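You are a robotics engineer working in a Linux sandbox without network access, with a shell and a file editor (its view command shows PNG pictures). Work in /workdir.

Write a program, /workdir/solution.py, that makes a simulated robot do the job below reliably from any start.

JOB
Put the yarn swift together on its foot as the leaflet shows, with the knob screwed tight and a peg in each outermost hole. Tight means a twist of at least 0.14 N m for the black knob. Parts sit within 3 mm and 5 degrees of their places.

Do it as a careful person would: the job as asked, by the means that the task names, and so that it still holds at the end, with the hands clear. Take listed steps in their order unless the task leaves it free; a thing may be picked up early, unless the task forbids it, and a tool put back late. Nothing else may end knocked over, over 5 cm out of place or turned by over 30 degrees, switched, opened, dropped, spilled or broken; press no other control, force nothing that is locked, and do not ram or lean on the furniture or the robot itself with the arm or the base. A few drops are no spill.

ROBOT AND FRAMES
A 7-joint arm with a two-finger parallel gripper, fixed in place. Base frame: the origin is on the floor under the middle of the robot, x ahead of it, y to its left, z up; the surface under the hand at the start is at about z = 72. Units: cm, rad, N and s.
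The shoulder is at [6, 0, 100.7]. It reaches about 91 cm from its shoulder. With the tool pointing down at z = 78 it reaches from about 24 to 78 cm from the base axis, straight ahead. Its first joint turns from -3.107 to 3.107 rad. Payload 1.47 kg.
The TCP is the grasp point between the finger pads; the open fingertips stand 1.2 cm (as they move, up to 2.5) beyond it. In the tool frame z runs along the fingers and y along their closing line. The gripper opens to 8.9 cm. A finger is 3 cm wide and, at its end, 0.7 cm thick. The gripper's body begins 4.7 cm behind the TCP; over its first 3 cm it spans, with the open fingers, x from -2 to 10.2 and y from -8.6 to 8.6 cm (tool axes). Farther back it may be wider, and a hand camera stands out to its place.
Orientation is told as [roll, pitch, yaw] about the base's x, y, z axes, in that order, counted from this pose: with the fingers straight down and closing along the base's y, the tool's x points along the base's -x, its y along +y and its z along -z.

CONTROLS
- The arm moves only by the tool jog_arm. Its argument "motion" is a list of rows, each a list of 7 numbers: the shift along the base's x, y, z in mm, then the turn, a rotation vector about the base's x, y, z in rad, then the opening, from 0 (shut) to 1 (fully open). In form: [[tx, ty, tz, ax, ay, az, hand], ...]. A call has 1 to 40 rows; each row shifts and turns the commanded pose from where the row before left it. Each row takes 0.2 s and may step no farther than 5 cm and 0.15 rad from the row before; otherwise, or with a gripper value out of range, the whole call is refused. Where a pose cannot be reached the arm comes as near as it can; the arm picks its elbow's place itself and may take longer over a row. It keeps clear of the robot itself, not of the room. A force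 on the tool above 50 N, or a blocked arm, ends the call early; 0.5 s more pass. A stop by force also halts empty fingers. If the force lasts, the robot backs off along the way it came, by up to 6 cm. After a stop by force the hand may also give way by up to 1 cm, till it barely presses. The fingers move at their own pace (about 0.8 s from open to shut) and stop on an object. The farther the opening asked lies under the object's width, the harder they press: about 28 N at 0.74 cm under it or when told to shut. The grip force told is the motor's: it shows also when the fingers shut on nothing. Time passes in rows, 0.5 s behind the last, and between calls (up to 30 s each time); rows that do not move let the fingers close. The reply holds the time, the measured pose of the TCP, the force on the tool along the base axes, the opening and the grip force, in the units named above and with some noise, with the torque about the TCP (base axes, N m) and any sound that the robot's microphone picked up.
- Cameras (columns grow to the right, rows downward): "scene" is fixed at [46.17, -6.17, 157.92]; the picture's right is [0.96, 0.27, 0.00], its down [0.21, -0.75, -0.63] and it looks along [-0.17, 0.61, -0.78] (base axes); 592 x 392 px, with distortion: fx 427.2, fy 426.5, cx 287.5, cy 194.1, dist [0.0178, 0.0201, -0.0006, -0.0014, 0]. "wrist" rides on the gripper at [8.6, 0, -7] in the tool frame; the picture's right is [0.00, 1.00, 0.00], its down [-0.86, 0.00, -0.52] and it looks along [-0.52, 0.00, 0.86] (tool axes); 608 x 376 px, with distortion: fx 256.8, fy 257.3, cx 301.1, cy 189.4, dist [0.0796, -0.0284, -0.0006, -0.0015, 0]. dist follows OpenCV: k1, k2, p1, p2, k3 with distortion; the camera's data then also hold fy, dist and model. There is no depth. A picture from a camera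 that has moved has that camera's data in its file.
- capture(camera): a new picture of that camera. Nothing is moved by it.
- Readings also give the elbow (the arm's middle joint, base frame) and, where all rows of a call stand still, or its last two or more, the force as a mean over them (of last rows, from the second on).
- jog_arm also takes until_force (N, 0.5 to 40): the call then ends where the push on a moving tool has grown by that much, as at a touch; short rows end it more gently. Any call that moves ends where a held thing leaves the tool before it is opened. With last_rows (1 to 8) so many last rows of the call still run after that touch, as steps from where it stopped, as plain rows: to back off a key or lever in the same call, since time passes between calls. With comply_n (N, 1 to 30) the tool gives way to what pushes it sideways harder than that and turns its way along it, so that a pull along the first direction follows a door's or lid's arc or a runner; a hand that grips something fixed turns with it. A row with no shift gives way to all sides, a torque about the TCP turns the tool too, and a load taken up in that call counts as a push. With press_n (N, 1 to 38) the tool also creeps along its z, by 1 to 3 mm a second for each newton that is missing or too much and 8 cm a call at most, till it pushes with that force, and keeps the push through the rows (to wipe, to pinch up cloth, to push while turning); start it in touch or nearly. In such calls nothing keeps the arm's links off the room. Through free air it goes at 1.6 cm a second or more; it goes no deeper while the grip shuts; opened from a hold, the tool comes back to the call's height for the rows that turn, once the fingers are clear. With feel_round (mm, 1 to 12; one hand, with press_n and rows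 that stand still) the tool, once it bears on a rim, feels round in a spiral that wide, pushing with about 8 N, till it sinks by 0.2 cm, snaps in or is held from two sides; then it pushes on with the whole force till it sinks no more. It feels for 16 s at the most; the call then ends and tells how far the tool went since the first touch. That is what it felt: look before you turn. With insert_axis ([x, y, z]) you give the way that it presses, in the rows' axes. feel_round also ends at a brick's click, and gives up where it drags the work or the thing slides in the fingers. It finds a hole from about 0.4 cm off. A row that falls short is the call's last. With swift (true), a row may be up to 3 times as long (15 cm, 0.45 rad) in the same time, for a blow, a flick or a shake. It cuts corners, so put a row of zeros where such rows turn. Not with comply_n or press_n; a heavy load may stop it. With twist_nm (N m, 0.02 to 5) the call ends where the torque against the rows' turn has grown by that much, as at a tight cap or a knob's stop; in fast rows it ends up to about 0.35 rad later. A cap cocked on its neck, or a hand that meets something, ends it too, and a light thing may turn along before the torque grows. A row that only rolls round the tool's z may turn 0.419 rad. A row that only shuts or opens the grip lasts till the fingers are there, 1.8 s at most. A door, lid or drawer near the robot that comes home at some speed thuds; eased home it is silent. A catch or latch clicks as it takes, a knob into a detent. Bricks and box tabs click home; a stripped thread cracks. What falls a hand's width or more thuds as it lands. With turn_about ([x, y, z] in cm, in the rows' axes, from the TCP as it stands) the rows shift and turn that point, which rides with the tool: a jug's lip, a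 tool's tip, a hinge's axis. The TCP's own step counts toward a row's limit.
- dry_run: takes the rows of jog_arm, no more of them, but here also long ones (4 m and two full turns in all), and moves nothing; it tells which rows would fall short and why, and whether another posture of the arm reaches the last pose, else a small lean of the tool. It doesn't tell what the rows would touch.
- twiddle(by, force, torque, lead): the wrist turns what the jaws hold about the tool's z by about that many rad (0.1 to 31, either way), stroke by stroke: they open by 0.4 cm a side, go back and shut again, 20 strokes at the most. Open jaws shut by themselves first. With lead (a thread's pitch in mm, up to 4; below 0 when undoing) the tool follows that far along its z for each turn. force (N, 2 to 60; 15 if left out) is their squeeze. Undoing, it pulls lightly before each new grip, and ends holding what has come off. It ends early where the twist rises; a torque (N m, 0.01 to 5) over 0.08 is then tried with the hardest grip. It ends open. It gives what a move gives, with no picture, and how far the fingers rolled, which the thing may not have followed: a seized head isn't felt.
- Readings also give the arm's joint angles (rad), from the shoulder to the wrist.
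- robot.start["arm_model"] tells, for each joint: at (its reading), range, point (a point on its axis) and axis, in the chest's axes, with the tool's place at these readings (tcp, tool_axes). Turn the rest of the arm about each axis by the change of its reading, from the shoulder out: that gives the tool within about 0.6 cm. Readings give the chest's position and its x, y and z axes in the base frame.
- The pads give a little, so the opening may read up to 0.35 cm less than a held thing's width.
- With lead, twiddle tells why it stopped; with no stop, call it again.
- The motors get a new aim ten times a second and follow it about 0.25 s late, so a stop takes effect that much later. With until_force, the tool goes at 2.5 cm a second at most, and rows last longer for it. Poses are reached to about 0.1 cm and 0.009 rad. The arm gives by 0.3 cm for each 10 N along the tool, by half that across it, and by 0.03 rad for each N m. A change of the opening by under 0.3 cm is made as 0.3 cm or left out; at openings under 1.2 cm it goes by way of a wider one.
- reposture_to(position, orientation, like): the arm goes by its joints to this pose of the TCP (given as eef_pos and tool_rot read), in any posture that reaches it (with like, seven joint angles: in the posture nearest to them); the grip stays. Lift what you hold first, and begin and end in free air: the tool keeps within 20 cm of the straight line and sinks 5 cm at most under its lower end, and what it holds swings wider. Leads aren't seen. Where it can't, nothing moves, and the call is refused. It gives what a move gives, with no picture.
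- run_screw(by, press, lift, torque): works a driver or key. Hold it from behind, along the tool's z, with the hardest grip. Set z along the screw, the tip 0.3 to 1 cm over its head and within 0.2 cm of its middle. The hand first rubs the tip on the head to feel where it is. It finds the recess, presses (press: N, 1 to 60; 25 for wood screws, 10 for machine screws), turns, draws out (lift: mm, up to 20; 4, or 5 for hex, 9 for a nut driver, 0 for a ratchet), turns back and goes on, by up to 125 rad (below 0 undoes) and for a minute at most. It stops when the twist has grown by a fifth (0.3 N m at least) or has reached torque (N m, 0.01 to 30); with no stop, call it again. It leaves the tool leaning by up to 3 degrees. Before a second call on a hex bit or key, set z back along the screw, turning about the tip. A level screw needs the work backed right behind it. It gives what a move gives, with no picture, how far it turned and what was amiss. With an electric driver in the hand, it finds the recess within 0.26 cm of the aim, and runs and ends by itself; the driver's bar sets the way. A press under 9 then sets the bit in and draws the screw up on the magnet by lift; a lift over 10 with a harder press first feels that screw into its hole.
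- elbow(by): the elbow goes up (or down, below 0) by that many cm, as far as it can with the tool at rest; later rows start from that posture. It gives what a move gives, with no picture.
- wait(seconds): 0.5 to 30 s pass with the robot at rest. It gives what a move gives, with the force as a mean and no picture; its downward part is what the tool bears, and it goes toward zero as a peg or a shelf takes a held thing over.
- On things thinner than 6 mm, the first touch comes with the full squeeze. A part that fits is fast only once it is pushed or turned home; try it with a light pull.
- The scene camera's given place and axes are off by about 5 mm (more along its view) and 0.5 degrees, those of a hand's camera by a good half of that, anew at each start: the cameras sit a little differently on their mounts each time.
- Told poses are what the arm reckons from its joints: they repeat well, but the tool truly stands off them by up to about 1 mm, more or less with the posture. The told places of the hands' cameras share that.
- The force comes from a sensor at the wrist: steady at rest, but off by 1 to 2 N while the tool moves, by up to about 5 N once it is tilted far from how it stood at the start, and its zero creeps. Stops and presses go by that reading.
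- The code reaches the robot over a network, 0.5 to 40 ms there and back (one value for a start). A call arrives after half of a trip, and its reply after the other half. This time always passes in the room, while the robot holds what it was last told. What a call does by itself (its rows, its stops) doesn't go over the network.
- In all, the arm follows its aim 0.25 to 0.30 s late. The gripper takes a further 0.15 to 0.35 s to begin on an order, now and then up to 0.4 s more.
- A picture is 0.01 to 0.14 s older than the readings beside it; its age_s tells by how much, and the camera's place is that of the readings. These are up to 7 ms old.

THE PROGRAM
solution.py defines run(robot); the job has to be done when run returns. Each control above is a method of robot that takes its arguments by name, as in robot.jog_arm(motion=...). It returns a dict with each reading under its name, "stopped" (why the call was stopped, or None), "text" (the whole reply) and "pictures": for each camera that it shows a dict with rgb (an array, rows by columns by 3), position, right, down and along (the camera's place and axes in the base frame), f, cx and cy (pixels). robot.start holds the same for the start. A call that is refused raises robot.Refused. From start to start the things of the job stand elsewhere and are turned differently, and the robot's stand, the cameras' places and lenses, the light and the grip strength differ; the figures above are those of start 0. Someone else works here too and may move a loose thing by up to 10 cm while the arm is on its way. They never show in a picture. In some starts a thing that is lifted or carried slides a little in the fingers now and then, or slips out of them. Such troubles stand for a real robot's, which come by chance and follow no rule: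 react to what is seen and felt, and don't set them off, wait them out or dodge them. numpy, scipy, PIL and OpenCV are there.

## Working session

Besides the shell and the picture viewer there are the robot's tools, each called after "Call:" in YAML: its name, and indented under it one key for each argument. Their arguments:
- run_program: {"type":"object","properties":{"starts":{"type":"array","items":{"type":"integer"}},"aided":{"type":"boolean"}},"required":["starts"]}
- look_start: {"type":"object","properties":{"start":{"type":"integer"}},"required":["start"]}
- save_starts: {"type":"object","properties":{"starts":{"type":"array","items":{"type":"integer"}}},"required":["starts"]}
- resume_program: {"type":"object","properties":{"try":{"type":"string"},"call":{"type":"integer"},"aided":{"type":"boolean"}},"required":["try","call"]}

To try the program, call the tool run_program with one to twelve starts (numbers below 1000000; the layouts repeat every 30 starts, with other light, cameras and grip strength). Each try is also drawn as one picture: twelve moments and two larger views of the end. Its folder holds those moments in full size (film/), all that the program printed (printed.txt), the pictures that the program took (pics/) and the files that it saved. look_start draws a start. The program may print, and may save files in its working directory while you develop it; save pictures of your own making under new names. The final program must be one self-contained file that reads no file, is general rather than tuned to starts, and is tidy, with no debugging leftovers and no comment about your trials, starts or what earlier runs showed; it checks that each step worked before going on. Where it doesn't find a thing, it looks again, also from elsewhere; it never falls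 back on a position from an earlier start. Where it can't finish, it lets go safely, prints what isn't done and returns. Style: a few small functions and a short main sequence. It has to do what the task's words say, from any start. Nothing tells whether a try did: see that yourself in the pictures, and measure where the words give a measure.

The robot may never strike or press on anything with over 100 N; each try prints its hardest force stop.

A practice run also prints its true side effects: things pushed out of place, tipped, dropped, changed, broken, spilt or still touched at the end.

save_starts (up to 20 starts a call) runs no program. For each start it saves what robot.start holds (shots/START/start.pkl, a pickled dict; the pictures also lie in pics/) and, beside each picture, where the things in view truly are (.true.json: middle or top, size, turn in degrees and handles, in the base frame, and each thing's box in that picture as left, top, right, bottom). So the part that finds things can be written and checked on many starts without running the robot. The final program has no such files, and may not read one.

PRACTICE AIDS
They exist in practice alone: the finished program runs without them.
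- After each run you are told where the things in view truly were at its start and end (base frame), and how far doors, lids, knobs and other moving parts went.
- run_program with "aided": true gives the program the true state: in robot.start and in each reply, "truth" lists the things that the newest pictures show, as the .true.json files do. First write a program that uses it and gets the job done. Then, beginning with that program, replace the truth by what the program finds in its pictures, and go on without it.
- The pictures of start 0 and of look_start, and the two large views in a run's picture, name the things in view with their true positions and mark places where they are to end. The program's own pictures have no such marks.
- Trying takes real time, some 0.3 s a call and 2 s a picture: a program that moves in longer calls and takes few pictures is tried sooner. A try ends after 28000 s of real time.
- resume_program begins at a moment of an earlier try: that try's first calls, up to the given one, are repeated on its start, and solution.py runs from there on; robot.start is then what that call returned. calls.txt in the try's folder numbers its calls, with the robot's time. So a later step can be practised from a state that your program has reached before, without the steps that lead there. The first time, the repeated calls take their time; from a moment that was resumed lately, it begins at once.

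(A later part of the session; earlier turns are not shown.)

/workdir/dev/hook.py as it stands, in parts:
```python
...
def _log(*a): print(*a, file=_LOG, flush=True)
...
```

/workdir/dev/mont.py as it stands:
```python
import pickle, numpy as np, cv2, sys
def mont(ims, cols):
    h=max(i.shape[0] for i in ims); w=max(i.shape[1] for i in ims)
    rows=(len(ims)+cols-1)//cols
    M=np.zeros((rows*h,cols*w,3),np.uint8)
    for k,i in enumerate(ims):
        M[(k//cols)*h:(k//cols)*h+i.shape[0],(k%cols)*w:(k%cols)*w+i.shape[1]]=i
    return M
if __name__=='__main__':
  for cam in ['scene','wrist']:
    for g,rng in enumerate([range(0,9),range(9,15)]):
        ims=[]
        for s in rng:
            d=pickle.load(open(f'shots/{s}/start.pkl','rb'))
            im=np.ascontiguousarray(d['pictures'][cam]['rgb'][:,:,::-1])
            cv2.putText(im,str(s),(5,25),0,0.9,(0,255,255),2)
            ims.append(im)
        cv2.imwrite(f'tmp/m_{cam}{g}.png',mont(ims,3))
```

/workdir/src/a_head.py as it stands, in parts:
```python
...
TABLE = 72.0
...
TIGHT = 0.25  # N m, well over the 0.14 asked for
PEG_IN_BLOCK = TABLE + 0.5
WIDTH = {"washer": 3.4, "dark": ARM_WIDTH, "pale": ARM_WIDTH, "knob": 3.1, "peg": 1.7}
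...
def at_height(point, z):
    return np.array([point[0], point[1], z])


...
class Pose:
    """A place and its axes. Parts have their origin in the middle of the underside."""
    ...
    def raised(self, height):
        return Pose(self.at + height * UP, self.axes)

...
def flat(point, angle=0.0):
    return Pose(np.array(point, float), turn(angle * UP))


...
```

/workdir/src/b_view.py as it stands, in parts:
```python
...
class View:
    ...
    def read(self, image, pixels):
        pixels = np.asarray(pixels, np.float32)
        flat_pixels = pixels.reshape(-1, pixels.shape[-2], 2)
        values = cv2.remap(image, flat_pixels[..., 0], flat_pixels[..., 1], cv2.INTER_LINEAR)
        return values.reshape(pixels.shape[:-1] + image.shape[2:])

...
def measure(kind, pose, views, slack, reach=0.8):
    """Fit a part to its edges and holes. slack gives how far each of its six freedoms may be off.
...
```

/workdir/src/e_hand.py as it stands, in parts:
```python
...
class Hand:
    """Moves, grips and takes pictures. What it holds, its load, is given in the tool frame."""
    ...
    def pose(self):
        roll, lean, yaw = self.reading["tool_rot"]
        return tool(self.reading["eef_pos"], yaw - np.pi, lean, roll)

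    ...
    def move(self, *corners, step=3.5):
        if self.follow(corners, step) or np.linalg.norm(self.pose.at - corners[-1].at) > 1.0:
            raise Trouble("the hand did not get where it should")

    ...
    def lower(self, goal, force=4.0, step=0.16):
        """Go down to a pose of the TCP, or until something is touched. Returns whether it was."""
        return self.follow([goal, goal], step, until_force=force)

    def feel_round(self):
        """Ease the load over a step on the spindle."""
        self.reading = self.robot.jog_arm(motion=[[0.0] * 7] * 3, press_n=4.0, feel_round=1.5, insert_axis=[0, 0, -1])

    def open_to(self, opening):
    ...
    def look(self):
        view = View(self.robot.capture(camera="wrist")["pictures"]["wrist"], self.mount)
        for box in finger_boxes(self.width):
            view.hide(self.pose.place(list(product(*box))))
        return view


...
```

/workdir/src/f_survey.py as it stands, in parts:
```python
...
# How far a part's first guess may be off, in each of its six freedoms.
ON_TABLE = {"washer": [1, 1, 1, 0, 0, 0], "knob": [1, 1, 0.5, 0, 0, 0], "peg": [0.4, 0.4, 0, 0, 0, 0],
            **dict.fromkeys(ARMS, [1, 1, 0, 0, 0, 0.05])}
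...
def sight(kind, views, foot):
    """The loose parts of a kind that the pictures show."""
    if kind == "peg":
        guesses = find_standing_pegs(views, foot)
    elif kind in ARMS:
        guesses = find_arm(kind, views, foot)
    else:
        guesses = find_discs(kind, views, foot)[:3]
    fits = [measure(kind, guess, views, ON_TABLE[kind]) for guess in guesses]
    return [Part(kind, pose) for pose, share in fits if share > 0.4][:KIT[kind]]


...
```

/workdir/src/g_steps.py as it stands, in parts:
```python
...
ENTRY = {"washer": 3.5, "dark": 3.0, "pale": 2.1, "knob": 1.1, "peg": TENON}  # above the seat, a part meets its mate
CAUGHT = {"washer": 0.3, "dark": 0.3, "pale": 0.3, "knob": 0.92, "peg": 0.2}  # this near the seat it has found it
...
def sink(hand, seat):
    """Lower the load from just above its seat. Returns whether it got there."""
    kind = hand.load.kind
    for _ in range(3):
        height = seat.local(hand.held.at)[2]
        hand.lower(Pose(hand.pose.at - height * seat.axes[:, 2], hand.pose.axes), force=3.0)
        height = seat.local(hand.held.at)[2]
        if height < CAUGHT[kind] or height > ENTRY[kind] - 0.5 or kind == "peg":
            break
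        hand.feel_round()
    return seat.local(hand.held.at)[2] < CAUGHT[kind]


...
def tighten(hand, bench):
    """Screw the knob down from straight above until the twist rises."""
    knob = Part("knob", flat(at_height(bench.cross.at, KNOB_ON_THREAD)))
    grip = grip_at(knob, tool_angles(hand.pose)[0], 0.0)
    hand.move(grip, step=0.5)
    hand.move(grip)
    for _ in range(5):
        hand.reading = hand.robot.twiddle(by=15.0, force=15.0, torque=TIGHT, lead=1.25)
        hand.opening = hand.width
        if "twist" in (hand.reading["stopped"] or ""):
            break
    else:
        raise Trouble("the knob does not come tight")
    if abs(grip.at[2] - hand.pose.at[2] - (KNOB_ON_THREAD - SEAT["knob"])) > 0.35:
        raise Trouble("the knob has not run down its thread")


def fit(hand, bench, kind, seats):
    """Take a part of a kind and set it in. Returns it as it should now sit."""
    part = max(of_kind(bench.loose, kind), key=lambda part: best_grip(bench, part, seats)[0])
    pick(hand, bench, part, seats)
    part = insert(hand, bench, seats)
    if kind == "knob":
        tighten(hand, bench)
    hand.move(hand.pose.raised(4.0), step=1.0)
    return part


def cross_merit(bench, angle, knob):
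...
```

```bash
cd /workdir && cat dev/hook.py dev/build.sh dev/lib.py dev/v.py dev/ov.py
```

```text
# ---- practice only: logging
import pickle as _pk, time as _tm, traceback as _tb
_LOG = open('log.txt', 'w'); _PICS = []; _S = {'truth': {}, 'n': 0}
np.set_printoptions(suppress=True, linewidth=220, precision=2)
def _log(*a): print(*a, file=_LOG, flush=True)
class _Rec:
    def __init__(s, r): s.r = r; s.start = r.start; s.Refused = r.Refused; s.last = r.start
    def __getattr__(s, name):
        def call(**k):
            r = getattr(s.r, name)(**k); _S['n'] += 1
            if name == 'capture':
                p = r['pictures'][k['camera']]; h = _S.get('hand')
                _PICS.append(dict(pic={**p, 'rgb': cv2.imencode('.png', p['rgb'])[1]}, reading={a: b for a, b in s.last.items() if a not in ('pictures', 'text')}, truth=r.get('truth'), n=_S['n'], mount=h.mount.copy(),
                                  load=None if h.load is None else (h.load.kind, h.load.pose.at.copy(), h.load.pose.axes.copy())))
                _S['truth'] = r.get('truth') or []
                _log(f"  [{_S['n']}] pic {len(_PICS) - 1}", s.last['eef_pos'], s.last['tool_rot'])
            else:
                s.last = r; extra = [l for l in r['text'].split('\n') if l.startswith('heard')]
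                if r['stopped'] or extra or name != 'jog_arm' or k.get('until_force'):
                    _log(f"  [{_S['n']}] {name} t={r['clock']}", r['eef_pos'], 'F', r['contact_force'], 'w', r['gripper_width'], (r['stopped'] or '')[:110], extra or '', r.get('fingers rolled', ''))
            return r
        return call
_NAME = {'washer': 'brass washer', 'knob': 'black knob', 'dark': 'dark swift arm', 'pale': 'pale swift arm', 'peg': 'swift peg', 'cross': 'dark swift arm'}
_MID = {'washer': .25, 'knob': 1.0, 'dark': .9, 'pale': .9, 'peg': 5.0, 'cross': .9}
def _vs(kind, pose):
    T = [t for t in _S['truth'] if t['name'] == _NAME.get(kind) and 'yaw' in t]
    if not T: return ''
    c = pose.place([0, 0, _MID[kind]]); t = min(T, key=lambda t: np.linalg.norm(c - t['centre']))
    a = '' if kind in SHAPE else f" dyaw {np.degrees(wrapped(pose.angle - np.radians(t['yaw'] + 90), np.pi)):.1f}"
    return f"| err {c - t['centre']}{a} truetilt {t['tilt']}"
def _wrap(name, show):
    f = globals()[name]
    def g(*a, **k):
        if show is None: _log(name, *[x for x in a if isinstance(x, str)], *[x.kind for x in a if isinstance(x, Part)])
        r = f(*a, **k)
        if show and not (name == 'measure' and _S.get('quiet')): _log('   ', name, show(r, *a, **k))
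        return r
    globals()[name] = g
_wrap('measure', lambda r, kind, pose, views, *a: f"{kind} {r[0].at} ang {np.degrees(r[0].angle):.1f} tilt {np.degrees(r[0].tilt):.1f} moved {r[0].at - pose.at} share {r[1]:.2f} views {len(views)} {_vs(kind, r[0])}")
_wrap('calibrate', lambda r, *a: r)
_wrap('best_cross', lambda r, *a: np.round(r, 2))
_wrap('find_cross', lambda r, *a: np.degrees(r))
_wrap('is_seated', lambda r, *a: r)
for _n in ('survey', 'pick', 'insert', 'tighten', 'put_down'): _wrap(_n, None)
_sight = sight
def sight(kind, *a):
    _S['quiet'] = True; r = _sight(kind, *a); _S['quiet'] = False
    _log('    sight', kind, *[f"{p.pose.at} {_vs(kind, p.pose)[5:].split('truetilt')[0]};" for p in r]); return r
_init = Hand.__init__
def _hinit(s, r): _init(s, r); _S['hand'] = s
Hand.__init__ = _hinit
_lg = let_go
def let_go(hand): _log('    let_go', hand.load.kind, hand.held.at, 'F', hand.reading['contact_force']); _lg(hand)
_run = run; _print = print
def print(*a, **k):
    _print(*a, **k)
    if 'file' not in k: _log('PRINT', *a)
def run(robot):
    t0 = _tm.time()
    try: _run(_Rec(robot))
    except Exception: _log(_tb.format_exc()); raise
    finally:
        _pk.dump(_PICS, open('pics.pkl', 'wb')); _log('real', round(_tm.time() - t0), 'cpu', round(_tm.process_time()), 'calls', _S['n'], 'pics', len(_PICS))
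#!/bin/bash
cd /workdir; cat src/*.py > solution.py
if [ "$1" != final ]; then cat dev/hook.py $2 >> solution.py; fi
python -m py_compile solution.py && wc -l solution.py
import glob, pickle, time, sys
exec(''.join(open(f).read() for f in sorted(glob.glob('/workdir/src/*.py'))))
sys.path.insert(0,'/workdir/dev')
from mont import mont
np.set_printoptions(suppress=True,linewidth=220,precision=2)
def tool_of(l): return Pose(np.array(l['eef_pos']),Rotation.from_euler('xyz',l['tool_rot']).as_matrix()@np.diag([-1.,1,-1]))
def mkview(r,l,mount=np.zeros(6),leaf=None):
    v=View(r['pictures']['wrist'],mount)
    for b in finger_boxes(l['gripper_width']): v.hide(tool_of(l).place(list(product(*b))))
    if leaf is not None: v.hide(leaflet_corners(leaf))
    return v
def rundir(a): return sorted(glob.glob(f'/workdir/runs/{a}*'))[-1] if not a.startswith('runs') else a
def pics(run):
    P=pickle.load(open(rundir(run)+'/pics.pkl','rb'))
    for p in P: p['pic']['rgb']=cv2.imdecode(p['pic']['rgb'],1)
    return P
def pv(p,leaf=None): return mkview({'pictures':{'wrist':p['pic']}},p['reading'],p['mount'],leaf)
def held(p): return tool_of(p['reading'])@Pose(*p['load'][1:])
def bgr(p,name='',draw=None):
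    im=np.ascontiguousarray(p['pic']['rgb'][:,:,::-1])
    if draw: draw(im)
    im=np.ascontiguousarray(im[::-1,::-1]); cv2.putText(im,str(name),(5,366),0,0.6,(0,255,255),1); return im
from lib import *
P=pics(sys.argv[1]); cv2.imwrite('tmp/a.png',mont([bgr(P[int(i)],i) for i in sys.argv[2:]],3))
from lib import *
def crop(p,kind,pose,half=45,z=5,gain=1.8):
    v=pv(p); m=np.vstack([outline_marks(v,kind,pose,0.12),hole_marks(v,kind,pose)])
    c=v.project(pose.place([0,0,{'knob':1,'peg':3}.get(kind,0)])); A=np.array([[-z,0,z*(c[0]+half)],[0,-z,z*(c[1]+half)]])
    im=cv2.warpAffine(np.clip(255*(p['pic']['rgb'][:,:,::-1]/255*gain)**0.8,0,255).astype(np.uint8),A,(2*half*z,2*half*z),flags=cv2.INTER_CUBIC)
    px=v.project(pose.place(m[:,:3])); e=((px-m[:,5:7])*m[:,3:5]).sum(1)
    for q,x in zip(px,e): cv2.circle(im,tuple(np.round(A@np.r_[q,1]).astype(int)),1,(0,0,255) if np.isnan(x) else (0,255,0) if abs(x)<1 else (0,255,255),-1)
    return im
def true_pose(p,kind):
    n={'washer':'brass washer','knob':'black knob'}[kind]; t=[t for t in p['truth'] if t['name']==n][0]
    return flat(np.array(t['centre'])-[0,0,{'washer':.25,'knob':1}[kind]])
```

View /workdir/start0/pics/000_scene.png

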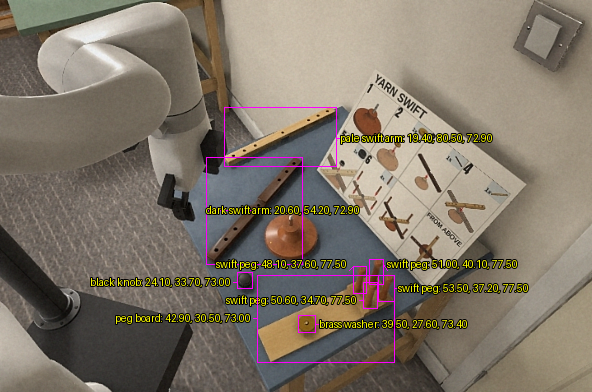

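```bash
cd /workdir && ls runs | tail -8 && sed -n 1,140p runs/021_start9/log.txt | cut -c1-200
```

```text
014_start9
015_start9
016_start9
017_start9
018_start9
019_start9
020_start9
021_start9
  [1] reposture_to t=3.3 [30.5, 40.02, 106.0] F [-0.3, 0.2, 0.0] w 8.88   
  [3] pic 0 [11.34, 46.99, 105.98] [0.0, -0.002, -0.546]
  [5] pic 1 [29.0, 43.23, 106.05] [0.0, 0.12, -2.119]
  [7] pic 2 [44.2, 28.1, 105.98] [0.002, 0.005, 2.597]
    measure foot [30.85 40.59 72.  ] ang 0.0 tilt 0.0 moved [-0.15  0.09  0.  ] share 0.84 views 3 
  [9] pic 3 [16.65, 50.69, 92.96] [-0.002, -0.004, 2.928]
  [11] pic 4 [16.85, 50.65, 93.03] [-0.002, 0.0, -1.779]
  [13] pic 5 [16.67, 50.66, 92.99] [0.0, 0.0, -0.209]
    calibrate (array([-0.16,  0.1 , -0.6 , -0.  , -0.  ,  0.  ]), np.float64(0.1758314893914985))
    measure foot [30.69 40.69 72.  ] ang 0.0 tilt 0.0 moved [-0.16  0.11  0.  ] share 0.92 views 6 
survey
  [15] pic 6 [13.74, 51.98, 106.03] [0.0, -0.001, -0.78]
  [17] pic 7 [30.01, 44.25, 105.95] [0.0, 0.124, -2.356]
  [19] pic 8 [41.32, 25.95, 106.05] [0.005, -0.006, 2.353]
    sight washer [37.91 22.72 73.22]  [0.01 0.02 0.07] ;
    sight dark [17.91 56.64 72.  ]  [0.01 0.04 0.  ] ;
    sight pale [21.78 71.61 72.  ]  [-0.02  0.01  0.  ] ;
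    sight knob [35.13 50.08 72.06]  [-0.07 -0.02  0.06] ;
    sight peg [50.06 34.61 72.5 ]  [-0.04  0.01  0.  ] ; [47.06 32.25 72.5 ]  [-0.04 -0.05  0.  ] ; [49.4  29.25 72.5 ]  [-0.   -0.05  0.  ] ; [52.39 31.6  72.5 ]  [-0.01 -0.    0.  ] ;
pick washer
  [21] pic 9 [33.4, 27.98, 85.58] [-0.002, 0.005, -2.444]
  [23] pic 10 [42.4, 17.4, 85.67] [0.002, 0.0, -2.44]
    measure washer [37.92 22.72 73.23] ang 0.0 tilt 0.0 moved [0.01 0.   0.01] share 1.00 views 2 | err [0.02 0.02 0.08] truetilt 0
  [25] pic 11 [37.88, 22.69, 80.13] [0.0, 0.0, -2.444]
    measure washer [37.91 22.74 73.22] ang 0.0 tilt 0.0 moved [-0.02  0.02 -0.01] share 1.00 views 1 | err [0.01 0.04 0.07] truetilt 0
  [26] jog_arm t=61.6 [37.9, 22.7, 75.66] F [0.2, 0.2, -0.1] w 4.77   
insert
  [30] pic 12 [30.65, 40.65, 84.68] [0.002, -0.001, -2.092]
    measure washer [30.62 40.72 82.24] ang -119.9 tilt 0.1 moved [-0.05  0.05 -0.  ] share 1.00 views 1 | err [-0.08  0.02 -0.01] truetilt 0
    measure foot [30.71 40.71 72.  ] ang 0.0 tilt 0.0 moved [0.03 0.01 0.  ] share 0.88 views 1 
  [35] jog_arm t=75.8 [30.69, 40.65, 82.02] F [0.0, -0.1, -0.3] w 3.39 stopped in row 12: the force on the tool changed by as much as was asked; the commanded pose now lies on the r  
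  [37] jog_arm t=97.3 [30.7, 40.69, 79.69] F [-0.8, -2.2, 5.7] w 3.39   
    let_go washer [30.66 40.75 77.25] F [-0.8, -2.2, 5.7]
survey washer
  [41] pic 13 [13.98, 52.39, 105.97] [-0.004, -0.003, -0.804]
  [43] pic 14 [30.13, 44.25, 106.01] [0.003, 0.122, -2.377]
  [45] pic 15 [40.91, 25.63, 105.97] [0.003, -0.002, 2.337]
    measure washer [30.65 40.74 77.28] ang -120.0 tilt 0.1 moved [-0.06  0.03  0.08] share 0.79 views 3 | err [-0.05  0.04  0.03] truetilt 0
    is_seated True
    sight dark [17.9  56.65 72.  ]  [0.   0.05 0.  ] ;
    sight pale [21.78 71.61 72.  ]  [-0.02  0.01  0.  ] ;
    sight knob [35.1  50.1  72.07]  [-0.1  -0.    0.07] ;
    sight peg [47.05 32.25 72.5 ]  [-0.05 -0.05  0.  ] ; [50.04 34.62 72.5 ]  [-0.06  0.02  0.  ] ; [52.36 31.6  72.5 ]  [-0.04 -0.    0.  ] ; [49.36 29.24 72.5 ]  [-0.04 -0.06  0.  ] ;
    best_cross [1.03 1.7 ]
pick dark
  [47] pic 16 [11.67, 60.33, 84.76] [0.0, 0.0, -2.389]
  [49] pic 17 [21.24, 50.21, 84.77] [0.0, 0.002, -2.375]
    measure dark [17.86 56.66 72.  ] ang 43.6 tilt 0.0 moved [-0.04  0.01  0.  ] share 0.89 views 2 | err [-0.04  0.06  0.  ] truetilt 0
  [51] pic 18 [16.38, 55.31, 79.22] [-0.002, 0.002, -2.384]
    measure dark [17.88 56.67 72.  ] ang 43.6 tilt 0.0 moved [0.02 0.01 0.  ] share 0.89 views 1 | err [-0.02  0.07  0.  ] truetilt 0
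  [52] jog_arm t=137.6 [16.39, 55.29, 74.73] F [-0.3, 0.1, -0.1] w 4.19   
insert
  [56] pic 19 [30.96, 38.79, 84.59] [-0.003, -0.003, -1.44]
    measure dark [30.68 40.81 81.83] ang -82.5 tilt 0.2 moved [-0.01  0.04 -0.02] share 0.67 views 1 | err [-0.02  0.01 -0.07] truetilt 0
    measure foot [30.73 40.66 72.  ] ang 0.0 tilt 0.0 moved [ 0.04 -0.03  0.  ] share 0.72 views 1 
  [61] jog_arm t=155.1 [31.08, 38.65, 80.46] F [-0.2, 0.1, 0.3] w 2.59 stopped in row 24: the force on the tool changed by as much as was asked; the commanded pose now lies on the r  
    let_go dark [30.8  40.67 77.7 ] F [-0.2, 0.1, 0.3]
survey dark
  [65] pic 20 [13.97, 52.38, 105.99] [0.0, 0.0, -0.806]
  [67] pic 21 [30.09, 44.25, 106.01] [-0.003, 0.117, -2.381]
  [69] pic 22 [41.0, 25.61, 106.0] [0.005, 0.002, 2.335]
    find_cross [98.]
    measure foot [30.7  40.66 72.  ] ang 0.0 tilt 0.0 moved [ 0.01 -0.03  0.  ] share 0.79 views 3 
    measure dark [30.74 40.67 77.72] ang 97.5 tilt 1.0 moved [0.04 0.   0.02] share 0.77 views 3 | err [-0.04 -0.03  0.02] truetilt 0
    measure dark [30.75 40.67 77.73] ang -82.5 tilt 1.1 moved [ 0.01 -0.    0.01] share 0.77 views 3 | err [-0.04 -0.03  0.03] truetilt 0
    is_seated True
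    sight pale [21.77 71.64 72.  ]  [-0.03  0.04  0.  ] ;
    sight knob [35.09 50.13 72.  ]  [-0.11  0.03 -0.  ] ;
    sight peg [47.05 32.26 72.5 ]  [-0.05 -0.04  0.  ] ; [50.05 34.61 72.5 ]  [-0.05  0.01  0.  ] ; [52.38 31.6  72.5 ]  [-0.02  0.    0.  ] ; [49.38 29.25 72.5 ]  [-0.02 -0.05  0.  ] ;
pick pale
  [71] pic 23 [14.5, 71.31, 84.87] [-0.003, 0.101, -2.522]
  [73] pic 24 [23.01, 63.98, 84.82] [0.004, 0.1, -2.524]
    measure pale [21.74 71.63 72.  ] ang 35.4 tilt 0.0 moved [-0.03 -0.    0.  ] share 0.90 views 2 | err [-0.06  0.03  0.  ] truetilt 0
  [75] pic 25 [19.01, 69.64, 79.3] [-0.005, 0.101, -2.522]
    measure pale [21.79 71.62 72.  ] ang 35.4 tilt 0.0 moved [ 0.05 -0.01  0.  ] share 0.95 views 1 | err [-0.01  0.02  0.  ] truetilt 0
  [76] jog_arm t=189.3 [19.07, 69.61, 74.9] F [-0.3, 0.1, -0.1] w 4.24   
insert
  [80] pic 26 [27.52, 40.16, 84.93] [0.0, 0.08, -3.018]
    measure pale [30.82 40.65 81.99] ang -172.9 tilt 0.7 moved [0.01 0.08 0.01] share 0.72 views 1 | err [-0.07  0.05 -0.01] truetilt 1
    measure foot [30.73 40.71 72.  ] ang 0.0 tilt 0.0 moved [0.04 0.02 0.  ] share 0.52 views 1 
    measure dark [30.74 40.72 77.68] ang 97.5 tilt 0.4 moved [ 0.01  0.01 -0.02] share 0.72 views 1 | err [-0.05  0.02 -0.02] truetilt 0
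  [85] jog_arm t=205.8 [27.46, 40.17, 81.49] F [-0.4, -0.2, 0.3] w 2.59 stopped in row 13: the force on the tool changed by as much as was asked; the commanded pose now lies on the r  
  [86] jog_arm t=210.1 [27.45, 40.12, 80.65] F [-0.7, 0.1, 0.4] w 2.59 stopped in row 3: it sank and bears again, or is held from two sides; the commanded pose is now the measured o  
  [87] jog_arm t=211.6 [27.48, 40.14, 80.65] F [-0.3, -0.2, -0.1] w 2.59   
    let_go pale [30.76 40.7  77.71] F [-0.3, -0.2, -0.1]
survey pale
  [91] pic 27 [13.97, 52.29, 105.95] [-0.007, 0.001, -0.803]
  [93] pic 28 [30.08, 44.37, 106.0] [0.007, 0.12, -2.379]
  [95] pic 29 [41.03, 25.55, 105.99] [-0.002, -0.002, 2.333]
    find_cross [98.]
    measure foot [30.69 40.66 72.  ] ang 0.0 tilt 0.0 moved [-0.   -0.04  0.  ] share 0.58 views 3 
    measure cross [30.74 40.64 77.76] ang 97.8 tilt 0.1 moved [ 0.06 -0.02  0.06] share 0.82 views 3 | err [-0.05  0.04  0.06] truetilt 0
    measure pale [30.75 40.62 77.78] ang -172.1 tilt 0.2 moved [ 0.   -0.02  0.02] share 0.77 views 3 | err [-0.05  0.03  0.08] truetilt 0
    is_seated True
    sight knob [35.09 50.1  72.02]  [-0.11 -0.    0.02] ;
    sight peg [50.04 34.61 72.5 ]  [-0.06  0.01  0.  ] ; [47.05 32.26 72.5 ]  [-0.05 -0.04  0.  ] ; [52.36 31.61 72.5 ]  [-0.04  0.01  0.  ] ; [49.36 29.26 72.5 ]  [-0.04 -0.04  0.  ] ;
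pick knob
  [97] pic 30 [32.76, 56.7, 85.12] [-0.002, 0.0, -2.791]
  [99] pic 31 [37.42, 43.52, 85.17] [0.005, 0.0, -2.793]
    measure knob [35.1  50.05 71.75] ang 0.0 tilt 0.0 moved [ 0.01 -0.05 -0.27] share 0.64 views 2 | err [-0.1  -0.05 -0.25] truetilt 0
  [101] pic 32 [35.17, 50.07, 79.39] [-0.005, -0.002, -2.793]
    measure knob [34.98 50.17 71.77] ang 0.0 tilt 0.0 moved [-0.12  0.12  0.01] share 0.72 views 1 | err [-0.22  0.07 -0.23] truetilt 0
  [102] jog_arm t=247.2 [35.1, 50.05, 74.91] F [-0.5, 0.3, -0.2] w 4.61   
insert
  [106] pic 33 [30.79, 40.56, 85.3] [0.0, 0.0, -2.135]
    measure knob [30.67 40.4  82.16] ang -122.3 tilt 0.1 moved [-0.14 -0.19  0.01] share 0.77 views 1 | err [-0.13 -0.2  -0.24] truetilt 0
    measure foot [30.75 40.71 72.  ] ang 0.0 tilt 0.0 moved [0.06 0.01 0.  ] share 0.55 views 1 
    measure cross [30.74 40.65 77.72] ang 97.8 tilt 0.5 moved [-0.01 -0.06  0.02] share 0.65 views 1 | err [-0.06  0.05  0.02] truetilt 0
  [111] jog_arm t=260.7 [30.8, 40.92, 83.67] F [-0.3, 0.1, 0.3] w 3.07 stopped in row 6: the force on the tool changed by as much as was asked; the commanded pose now lies on the ro  
    let_go knob [30.7  40.73 80.53] F [-0.3, 0.1, 0.3]
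tighten
  [115] twiddle t=267.8 [30.75, 40.65, 83.46] F [-0.5, 0.2, -0.3] w 0.0 the jaws are shut, and hold nothing  0.0
  [116] twiddle t=269.8 [30.75, 40.65, 83.46] F [-0.5, 0.1, -0.3] w 0.0 the jaws are shut, and hold nothing  0.0
  [117] twiddle t=271.9 [30.75, 40.65, 83.46] F [-0.5, 0.1, -0.1] w 0.0 the jaws are shut, and hold nothing  0.0
  [118] twiddle t=274.0 [30.75, 40.65, 83.46] F [-0.4, 0.2, -0.2] w 0.0 the jaws are shut, and hold nothing  0.0
  [119] twiddle t=276.0 [30.75, 40.65, 83.46] F [-0.3, 0.2, -0.3] w 0.0 the jaws are shut, and hold nothing  0.0
PRINT the knob does not come tight; looking again
survey
  [121] pic 34 [13.9, 52.46, 105.9] [-0.005, -0.003, -0.81]
  [123] pic 35 [30.03, 44.21, 106.05] [-0.002, 0.122, -2.374]
  [125] pic 36 [40.97, 25.55, 106.03] [0.01, 0.002, 2.335]
    find_cross [98.]
    measure foot [30.7  40.67 72.  ] ang 0.0 tilt 0.0 moved [ 0.01 -0.03  0.  ] share 0.55 views 3 
    measure cross [30.76 40.65 77.74] ang 97.8 tilt 0.1 moved [ 0.05 -0.02  0.04] share 0.82 views 3 | err [-0.04  0.05  0.04] truetilt 0
    sight knob [38.67 53.03 72.05]  [-0.03  0.03  0.05] ;
    sight peg [50.05 34.62 72.5 ]  [-0.05  0.02  0.  ] ; [47.06 32.27 72.5 ]  [-0.04 -0.03  0.  ] ; [52.38 31.62 72.5 ]  [-0.02  0.02  0.  ] ; [49.37 29.24 72.5 ]  [-0.03 -0.06  0.  ] ;
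pick knob
  [127] pic 37 [32.46, 56.31, 85.15] [-0.002, 0.197, -2.095]
  [129] pic 38 [44.56, 49.21, 85.04] [-0.002, 0.197, -2.095]
    measure knob [38.66 53.04 72.05] ang 0.0 tilt 0.0 moved [-0.01  0.02  0.01] share 0.76 views 2 | err [-0.04  0.04  0.05] truetilt 180
  [131] pic 39 [38.43, 52.64, 79.65] [-0.002, 0.206, -2.096]
    measure knob [38.65 53.08 72.05] ang 0.0 tilt 0.0 moved [-0.02  0.04 -0.  ] share 0.78 views 1 | err [-0.05  0.08  0.05] truetilt 180
  [132] jog_arm t=308.2 [38.47, 52.69, 75.2] F [-0.1, 0.2, -0.3] w 4.61   
insert
  [136] pic 40 [30.59, 40.26, 85.34] [0.0, 0.199, -2.133]
    measure knob [30.76 40.65 82.19] ang -122.2 tilt 0.1 moved [-0.06  0.04 -0.  ] share 0.92 views 1 | err [-0.05  0.05  0.09] truetilt 180
    measure foot [30.69 40.68 72.  ] ang 0.0 tilt 0.0 moved [-0.   -0.01  0.  ] share 0.58 views 1 
    measure cross [30.71 40.66 77.7 ] ang 97.7 tilt 0.3 moved [ 0.02 -0.01  0.  ] share 0.71 views 1 | err [-0.09  0.07  0.  ] truetilt 0
  [141] jog_arm t=321.2 [30.58, 40.33, 83.98] F [-0.3, 0.0, 0.0] w 3.12 stopped in row 5: the force on the tool changed by as much as was asked; the commanded pose now lies on the ro  
  [143] pic 41 [30.56, 40.33, 85.35] [-0.003, 0.187, -2.134]
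```

```bash
cd /workdir && sed -n 100,112p runs/021_start9/calls.txt | cut -c1-160; cat > tmp/x.py <<'EOF'

def _run(robot):
    hand = Hand(robot); hand.opening = 0.0
    hand.move(hand.pose.raised(0.1))
    def true():
        hand.look(); t = [t for t in _S['truth'] if t['name']=='black knob'][0]; return np.array(t['centre'])-[0,0,1], t['tilt']
    k,_ = true(); foot = np.array([30.75,40.65,0])
    rel = k - hand.pose.at
    _log('rel', rel, [t for t in _S['truth'] if 'foot' in t['name']])
    base = hand.pose
    for off in ([0,0,0],[0.15,0,0],[0,0.3,0],[-0.3,-0.2,0],[0.6,0,0]):
        hand.move(Pose(at_height(foot+off, 81.2)-rel, base.axes), step=1.0)
        hand.lower(Pose(at_height(foot+off, 79.8)-rel, base.axes), force=3.0)
        _log('off', off, 'touch', true())
        t0 = hand.reading['clock']
        hand.reading = hand.robot.jog_arm(motion=[[0.0] * 7] * 3, press_n=4.0, feel_round=3, insert_axis=[0, 0, -1])
        _log(hand.reading['text'][:900])
        _log('after', round(hand.reading['clock']-t0,1), true(), hand.reading['contact_force'])
        hand.move(hand.pose.raised(1.5), step=1.0)
        k,_ = true(); rel = k - hand.pose.at; _log('rel', rel)
EOF
dev/build.sh dev tmp/x.py
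```

```text
100 242.5 s jog_arm
101 242.5 s capture
102 247.2 s jog_arm
103 248.9 s jog_arm
104 250.7 s jog_arm
105 254.1 s jog_arm
106 254.1 s capture
107 255.4 s jog_arm
108 256.6 s jog_arm
109 257.8 s jog_arm
110 258.9 s jog_arm
111 260.7 s jog_arm
112 262.5 s jog_arm
1172 solution.py
```

Call:
resume_program:
  try: "021_start9"
  call: 105
  aided: true

```text
start 9: the program crashed; ended at 279 s after 15 calls; force stops 0; side effects: sw knob is still touched; picture: runs/022_start9/film.png
truly, at the start (base frame, cm): brass washer middle [37.9, 22.7, 73.4], turned -52.0 degrees; dark swift arm middle [17.9, 56.6, 72.9], turned -46.0 degrees; pale swift arm middle [21.8, 71.6, 72.9], turned 125.0 degrees; swift peg middle [52.4, 31.6, 77.5], turned -52.0 degrees; swift peg middle [50.1, 34.6, 77.5], turned -52.0 degrees; swift peg middle [49.4, 29.3, 77.5], turned -52.0 degrees; swift peg middle [47.1, 32.3, 77.5], turned -52.0 degrees; black knob middle [35.2, 50.1, 73.0], turned 72.0 degrees; peg board middle [41.5, 25.5, 73.0], turned -52.0 degrees; leaflet middle [53.2, 57.3, 85.3], turned -46.0 degrees
truly, at the end (base frame, cm): dark swift arm middle [30.8, 40.6, 78.6], turned 8.0 degrees; pale swift arm middle [30.8, 40.6, 78.6], turned 98.0 degrees; swift peg middle [52.4, 31.6, 77.5], turned -52.0 degrees; swift peg middle [50.1, 34.6, 77.5], turned -52.0 degrees; swift peg middle [49.4, 29.3, 77.5], turned -52.0 degrees; swift peg middle [47.1, 32.3, 77.5], turned -52.0 degrees; black knob middle [30.8, 40.7, 81.4], turned 103.0 degrees; peg board middle [41.5, 25.5, 73.0], turned -52.0 degrees; leaflet middle [53.2, 57.3, 85.3], turned -46.0 degrees
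Traceback (most recent call last):
  File "solution.py", line 1149, in run
    try: _run(_Rec(robot))
         ~~~~^^^^^^^^^^^^^
  File "solution.py", line 1171, in _run
    hand.move(hand.pose.raised(1.5), step=1.0)
    ~~~~~~~~~^^^^^^^^^^^^^^^^^^^^^^^^^^^^^^^^^
  File "solution.py", line 719, in move
    raise Trouble("the hand did not get where it should")
<run_path>.Trouble: the hand did not get where it should
```

```bash
cd /workdir && cut -c1-420 runs/022_start9/log.txt
```

```text
  [2] pic 0 [30.81, 40.54, 85.42] [0.0, 0.0, -2.134]
rel [-0.01  0.06 -2.92] []
  [4] jog_arm t=258.8 [30.73, 40.63, 83.24] F [-0.3, 0.8, 0.3] w 3.07 stopped in row 8: the force on the tool changed by as much as was asked; the commanded pose now lies on the ro  
  [5] pic 1 [30.73, 40.63, 83.24] [0.0, 0.0, -2.134]
off [0, 0, 0] touch (array([30.8, 40.7, 80.3]), 0)
  [6] jog_arm t=265.9 [30.71, 40.61, 83.23] F [0.1, 0.3, -0.1] w 3.07 stopped in row 3: it sank and bears again, or is held from two sides; the commanded pose is now the measured o  
clock: 265.9
eef_pos: [30.71, 40.61, 83.23]
tool_rot: [0.002, 0.011, -2.134]
contact_force: [0.1, 0.3, -0.1]
mean force: [-0.21, 0.57, 3.97]
wrist_torque: [-0.03, -0.04, 0.01]
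gripper_width: 3.07
finger_force: 27.9
joint angles: [-0.117, 0.536, 1.204, 2.169, -0.674, 0.873, 0.497]
elbow: [23.01, 2.9, 124.88]
joints allow a turn about the tool's z of: [2.793, -3.84]
the tool went since the first touch: [-0.02, -0.02, -0.01]
chest position: [-0.01, -0.01, 100.7]
chest axes: [[1.0, 0.0, 0.0], [0.0, 1.0, 0.0], [0.0, 0.0, 1.0]]
stopped in row 3: it sank and bears again, or is held from two sides; the commanded pose is now the measured one
  [7] pic 2 [30.71, 40.61, 83.23] [0.002, 0.011, -2.134]
after 7.1 (array([30.8, 40.7, 80.3]), 0) [0.1, 0.3, -0.1]
  [9] pic 3 [30.65, 40.61, 84.73] [0.002, 0.011, -2.134]
rel [ 0.05  0.09 -2.93]
  [11] jog_arm t=270.1 [30.93, 40.56, 83.71] F [-0.5, 0.1, 0.4] w 3.07 stopped in row 6: the force on the tool changed by as much as was asked; the commanded pose now lies on the ro  
  [12] pic 4 [30.93, 40.56, 83.71] [-0.002, 0.0, -2.135]
off [0.15, 0, 0] touch (array([31. , 40.6, 80.8]), 1)
  [13] jog_arm t=278.0 [30.7, 40.56, 83.28] F [0.0, 0.7, 0.6] w 3.04 stopped in row 3: it sank and bears again, or is held from two sides; the commanded pose is now the measured o  
clock: 278.0
eef_pos: [30.7, 40.56, 83.28]
tool_rot: [-0.005, 0.0, -2.135]
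contact_force: [0.0, 0.7, 0.6]
mean force: [0.03, 0.13, 3.56]
wrist_torque: [-0.01, -0.06, 0.01]
gripper_width: 3.04
finger_force: 28.6
joint angles: [-0.108, 0.531, 1.194, 2.164, -0.651, 0.878, 0.478]
elbow: [22.92, 3.11, 124.98]
joints allow a turn about the tool's z of: [2.967, -3.84]
the tool went since the first touch: [-0.24, -0.01, -0.42]
chest position: [-0.01, -0.01, 100.7]
chest axes: [[1.0, 0.0, 0.0], [0.0, 1.0, 0.0], [0.0, 0.0, 1.0]]
stopped in row 3: it sank and bears again, or is held from two sides; the commanded pose is now the measured one
  [14] pic 5 [30.7, 40.56, 83.28] [-0.005, 0.0, -2.135]
after 7.9 (array([30.8, 40.7, 80.3]), 0) [0.0, 0.7, 0.6]
Traceback (most recent call last):
  File "solution.py", line 1149, in run
    try: _run(_Rec(robot))
         ~~~~^^^^^^^^^^^^^
  File "solution.py", line 1171, in _run
    hand.move(hand.pose.raised(1.5), step=1.0)
    ~~~~~~~~~^^^^^^^^^^^^^^^^^^^^^^^^^^^^^^^^^
  File "solution.py", line 719, in move
    raise Trouble("the hand did not get where it should")
<run_path>.Trouble: the hand did not get where it should

real 35 cpu 1 calls 15 pics 6
```

```bash
cd /workdir && sed -i 's/for off in (.*/for off in ([0.8,0,0],[0,0.55,0],[-0.3,-0.2,0]):/; s/_log(hand.reading\[.text.\]\[:900\])/_log([l for l in hand.reading["text"].split("\\n") if "went" in l or "stopped" in l], list(hand.reading))/' tmp/x.py && dev/build.sh dev tmp/x.py
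```

```text
1172 solution.py
```

Call:
resume_program:
  try: "021_start9"
  call: 105
  aided: true

```text
start 9: the program crashed; ended at 294 s after 15 calls; force stops 0; side effects: sw knob is still touched; picture: runs/023_start9/film.png
truly, at the start (base frame, cm): brass washer middle [37.9, 22.7, 73.4], turned -52.0 degrees; dark swift arm middle [17.9, 56.6, 72.9], turned -46.0 degrees; pale swift arm middle [21.8, 71.6, 72.9], turned 125.0 degrees; swift peg middle [52.4, 31.6, 77.5], turned -52.0 degrees; swift peg middle [50.1, 34.6, 77.5], turned -52.0 degrees; swift peg middle [49.4, 29.3, 77.5], turned -52.0 degrees; swift peg middle [47.1, 32.3, 77.5], turned -52.0 degrees; black knob middle [35.2, 50.1, 73.0], turned 72.0 degrees; peg board middle [41.5, 25.5, 73.0], turned -52.0 degrees; leaflet middle [53.2, 57.3, 85.3], turned -46.0 degrees
truly, at the end (base frame, cm): dark swift arm middle [30.8, 40.6, 78.6], turned 8.0 degrees; pale swift arm middle [30.8, 40.6, 78.6], turned 98.0 degrees; swift peg middle [52.4, 31.6, 77.5], turned -52.0 degrees; swift peg middle [50.1, 34.6, 77.5], turned -52.0 degrees; swift peg middle [49.4, 29.3, 77.5], turned -52.0 degrees; swift peg middle [47.1, 32.3, 77.5], turned -52.0 degrees; black knob middle [30.8, 40.7, 81.4], turned 103.0 degrees; peg board middle [41.5, 25.5, 73.0], turned -52.0 degrees; leaflet middle [53.2, 57.3, 85.3], turned -46.0 degrees
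Traceback (most recent call last):
  File "solution.py", line 1149, in run
    try: _run(_Rec(robot))
         ~~~~^^^^^^^^^^^^^
  File "solution.py", line 1171, in _run
    hand.move(hand.pose.raised(1.5), step=1.0)
    ~~~~~~~~~^^^^^^^^^^^^^^^^^^^^^^^^^^^^^^^^^
  File "solution.py", line 719, in move
    raise Trouble("the hand did not get where it should")
<run_path>.Trouble: the hand did not get where it should
```

```bash
cd /workdir && cut -c1-620 runs/023_start9/log.txt
```

```text
  [2] pic 0 [30.81, 40.54, 85.42] [0.0, 0.0, -2.134]
rel [-0.01  0.06 -2.92] []
  [4] jog_arm t=258.2 [31.54, 40.67, 83.66] F [-0.5, 0.2, 0.5] w 3.07 stopped in row 6: the force on the tool changed by as much as was asked; the commanded pose now lies on the ro  
  [5] pic 1 [31.54, 40.67, 83.66] [0.0, 0.0, -2.134]
off [0.8, 0, 0] touch (array([31.6, 40.7, 80.8]), 1)
['the tool went since the first touch: [0.95, -0.6, -0.37]'] ['stopped', 'text', 'clock', 'eef_pos', 'tool_rot', 'contact_force', 'mean force', 'wrist_torque', 'gripper_width', 'finger_force', 'joint angles', 'elbow', "joints allow a turn about the tool's z of", 'the tool went since the first touch', 'chest position', 'chest axes', 'truth', 'pictures']
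  [7] pic 2 [32.5, 40.08, 83.33] [0.005, 0.0, -2.112]
after 15.0 (array([32.5, 40.1, 80.4]), 1) [1.3, 2.1, 4.1]
  [9] pic 3 [32.46, 39.94, 84.58] [0.005, 0.0, -2.112]
rel [ 0.04  0.06 -2.88]
  [11] jog_arm t=277.8 [30.71, 41.17, 83.66] F [-0.2, 0.3, 0.2] w 3.07 stopped in row 6: the force on the tool changed by as much as was asked; the commanded pose now lies on the ro  
  [12] pic 4 [30.71, 41.17, 83.66] [-0.002, -0.005, -2.14]
off [0, 0.55, 0] touch (array([30.7, 41.2, 80.8]), 1)
  [13] jog_arm t=292.9 [30.7, 40.62, 83.26] F [0.4, 0.2, 0.3] w 3.07 stopped in row 3: it sank and bears again, or is held from two sides; the commanded pose is now the measured o  
['the tool went since the first touch: [-0.01, -0.54, -0.43]', 'stopped in row 3: it sank and bears again, or is held from two sides; the commanded pose is now the measured one'] ['stopped', 'text', 'clock', 'eef_pos', 'tool_rot', 'contact_force', 'mean force', 'wrist_torque', 'gripper_width', 'finger_force', 'joint angles', 'elbow', "joints allow a turn about the tool's z of", 'the tool went since the first touch', 'chest position', 'chest axes', 'stopped in row 3', 'truth', 'pictures']
  [14] pic 5 [30.7, 40.62, 83.26] [0.007, -0.002, -2.138]
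after 15.1 (array([30.8, 40.7, 80.3]), 0) [0.4, 0.2, 0.3]
Traceback (most recent call last):
  File "solution.py", line 1149, in run
    try: _run(_Rec(robot))
         ~~~~^^^^^^^^^^^^^
  File "solution.py", line 1171, in _run
    hand.move(hand.pose.raised(1.5), step=1.0)
    ~~~~~~~~~^^^^^^^^^^^^^^^^^^^^^^^^^^^^^^^^^
  File "solution.py", line 719, in move
    raise Trouble("the hand did not get where it should")
<run_path>.Trouble: the hand did not get where it should

real 40 cpu 1 calls 15 pics 6
```

```bash
cd /workdir && python - <<'EOF'
import re
def sub(f, a, b):
    s = open(f).read(); assert s.count(a) == 1, (f, a, s.count(a)); open(f, 'w').write(s.replace(a, b))
sub('src/e_hand.py', '''    def feel_round(self):
        """Ease the load over a step on the spindle."""
        self.reading = self.robot.jog_arm(motion=[[0.0] * 7] * 3, press_n=4.0, feel_round=1.5, insert_axis=[0, 0, -1])
''', '''    def feel_round(self, width_mm):
        """Ease the load onto the spindle. Returns whether it was felt to catch."""
        self.reading = self.robot.jog_arm(motion=[[0.0] * 7] * 3, press_n=4.0, feel_round=width_mm, insert_axis=[0, 0, -1])
        return "two sides" in (self.reading["stopped"] or "")
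''')
sub('src/g_steps.py', '''        if height < CAUGHT[kind] or height > ENTRY[kind] - 0.5 or kind == "peg":
            break
        hand.feel_round()
''', '''        if kind == "knob":
            return hand.feel_round(3.0)
        if height < CAUGHT[kind] or height > ENTRY[kind] - 0.5 or kind == "peg":
            break
        hand.feel_round(1.5)
''')
sub('src/f_survey.py', '''"knob": [1, 1, 0.5, 0, 0, 0]''', '''"knob": [1, 1, 0, 0, 0, 0]''')
sub('src/f_survey.py', '''    fits = [measure(kind, guess, views, ON_TABLE[kind]) for guess in guesses]
''', '''    if kind == "knob":
        heights = [measure(kind, guess, views, [1, 1, 0.5, 0, 0, 0])[0].at[2] for guess in guesses]
        guesses = [flat(at_height(guess.at, TABLE + BOARD * (z > TABLE + BOARD / 2))) for guess, z in zip(guesses, heights)]
    fits = [measure(kind, guess, views, ON_TABLE[kind]) for guess in guesses]
''')
sub('src/a_head.py', '''PEG_IN_BLOCK = ''', '''BOARD = 0.4  # thickness of the board that bears the pegs' block
PEG_IN_BLOCK = ''')
sub('src/g_steps.py', '''        if "twist" in (hand.reading["stopped"] or ""):
            break
    else:
''', '''        if hand.reading["stopped"]:
            break
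    if "torque asked" not in (hand.reading["stopped"] or ""):
''')
EOF
sed -n '/^def tighten/,/^def fit/p' src/g_steps.py; dev/build.sh dev
```

```text
def tighten(hand, bench):
    """Screw the knob down from straight above until the twist rises."""
    knob = Part("knob", flat(at_height(bench.cross.at, KNOB_ON_THREAD)))
    grip = grip_at(knob, tool_angles(hand.pose)[0], 0.0)
    hand.move(grip, step=0.5)
    hand.move(grip)
    for _ in range(5):
        hand.reading = hand.robot.twiddle(by=15.0, force=15.0, torque=TIGHT, lead=1.25)
        hand.opening = hand.width
        if hand.reading["stopped"]:
            break
    if "torque asked" not in (hand.reading["stopped"] or ""):
        raise Trouble("the knob does not come tight")
    if abs(grip.at[2] - hand.pose.at[2] - (KNOB_ON_THREAD - SEAT["knob"])) > 0.35:
        raise Trouble("the knob has not run down its thread")


def fit(hand, bench, kind, seats):
1159 solution.py
```

Call:
run_program:
  starts: [9]
  aided: true

```text
start 9: the program ran to its end; ended at 693 s after 235 calls; force stops 0; side effects: none; picture: runs/024_start9/film.png
truly, at the start (base frame, cm): brass washer middle [37.9, 22.7, 73.4], turned -52.0 degrees; dark swift arm middle [17.9, 56.6, 72.9], turned -46.0 degrees; pale swift arm middle [21.8, 71.6, 72.9], turned 125.0 degrees; swift peg middle [52.4, 31.6, 77.5], turned -52.0 degrees; swift peg middle [50.1, 34.6, 77.5], turned -52.0 degrees; swift peg middle [49.4, 29.3, 77.5], turned -52.0 degrees; swift peg middle [47.1, 32.3, 77.5], turned -52.0 degrees; black knob middle [35.2, 50.1, 73.0], turned 72.0 degrees; peg board middle [41.5, 25.5, 73.0], turned -52.0 degrees; leaflet middle [53.2, 57.3, 85.3], turned -46.0 degrees
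truly, at the end (base frame, cm): dark swift arm middle [30.7, 40.6, 78.6], turned 8.0 degrees; pale swift arm middle [30.7, 40.6, 78.6], turned 97.0 degrees; swift peg middle [46.8, 42.7, 83.0], turned -34.0 degrees; swift peg middle [14.6, 38.6, 83.0], turned -84.0 degrees; swift peg middle [28.6, 56.7, 83.0], turned -65.0 degrees; swift peg middle [32.9, 24.5, 83.0], turned -45.0 degrees; black knob middle [30.8, 40.7, 80.6], turned 109.0 degrees; peg board middle [41.5, 25.5, 73.0], turned -52.0 degrees; leaflet middle [53.2, 57.3, 85.3], turned -46.0 degrees
done
```

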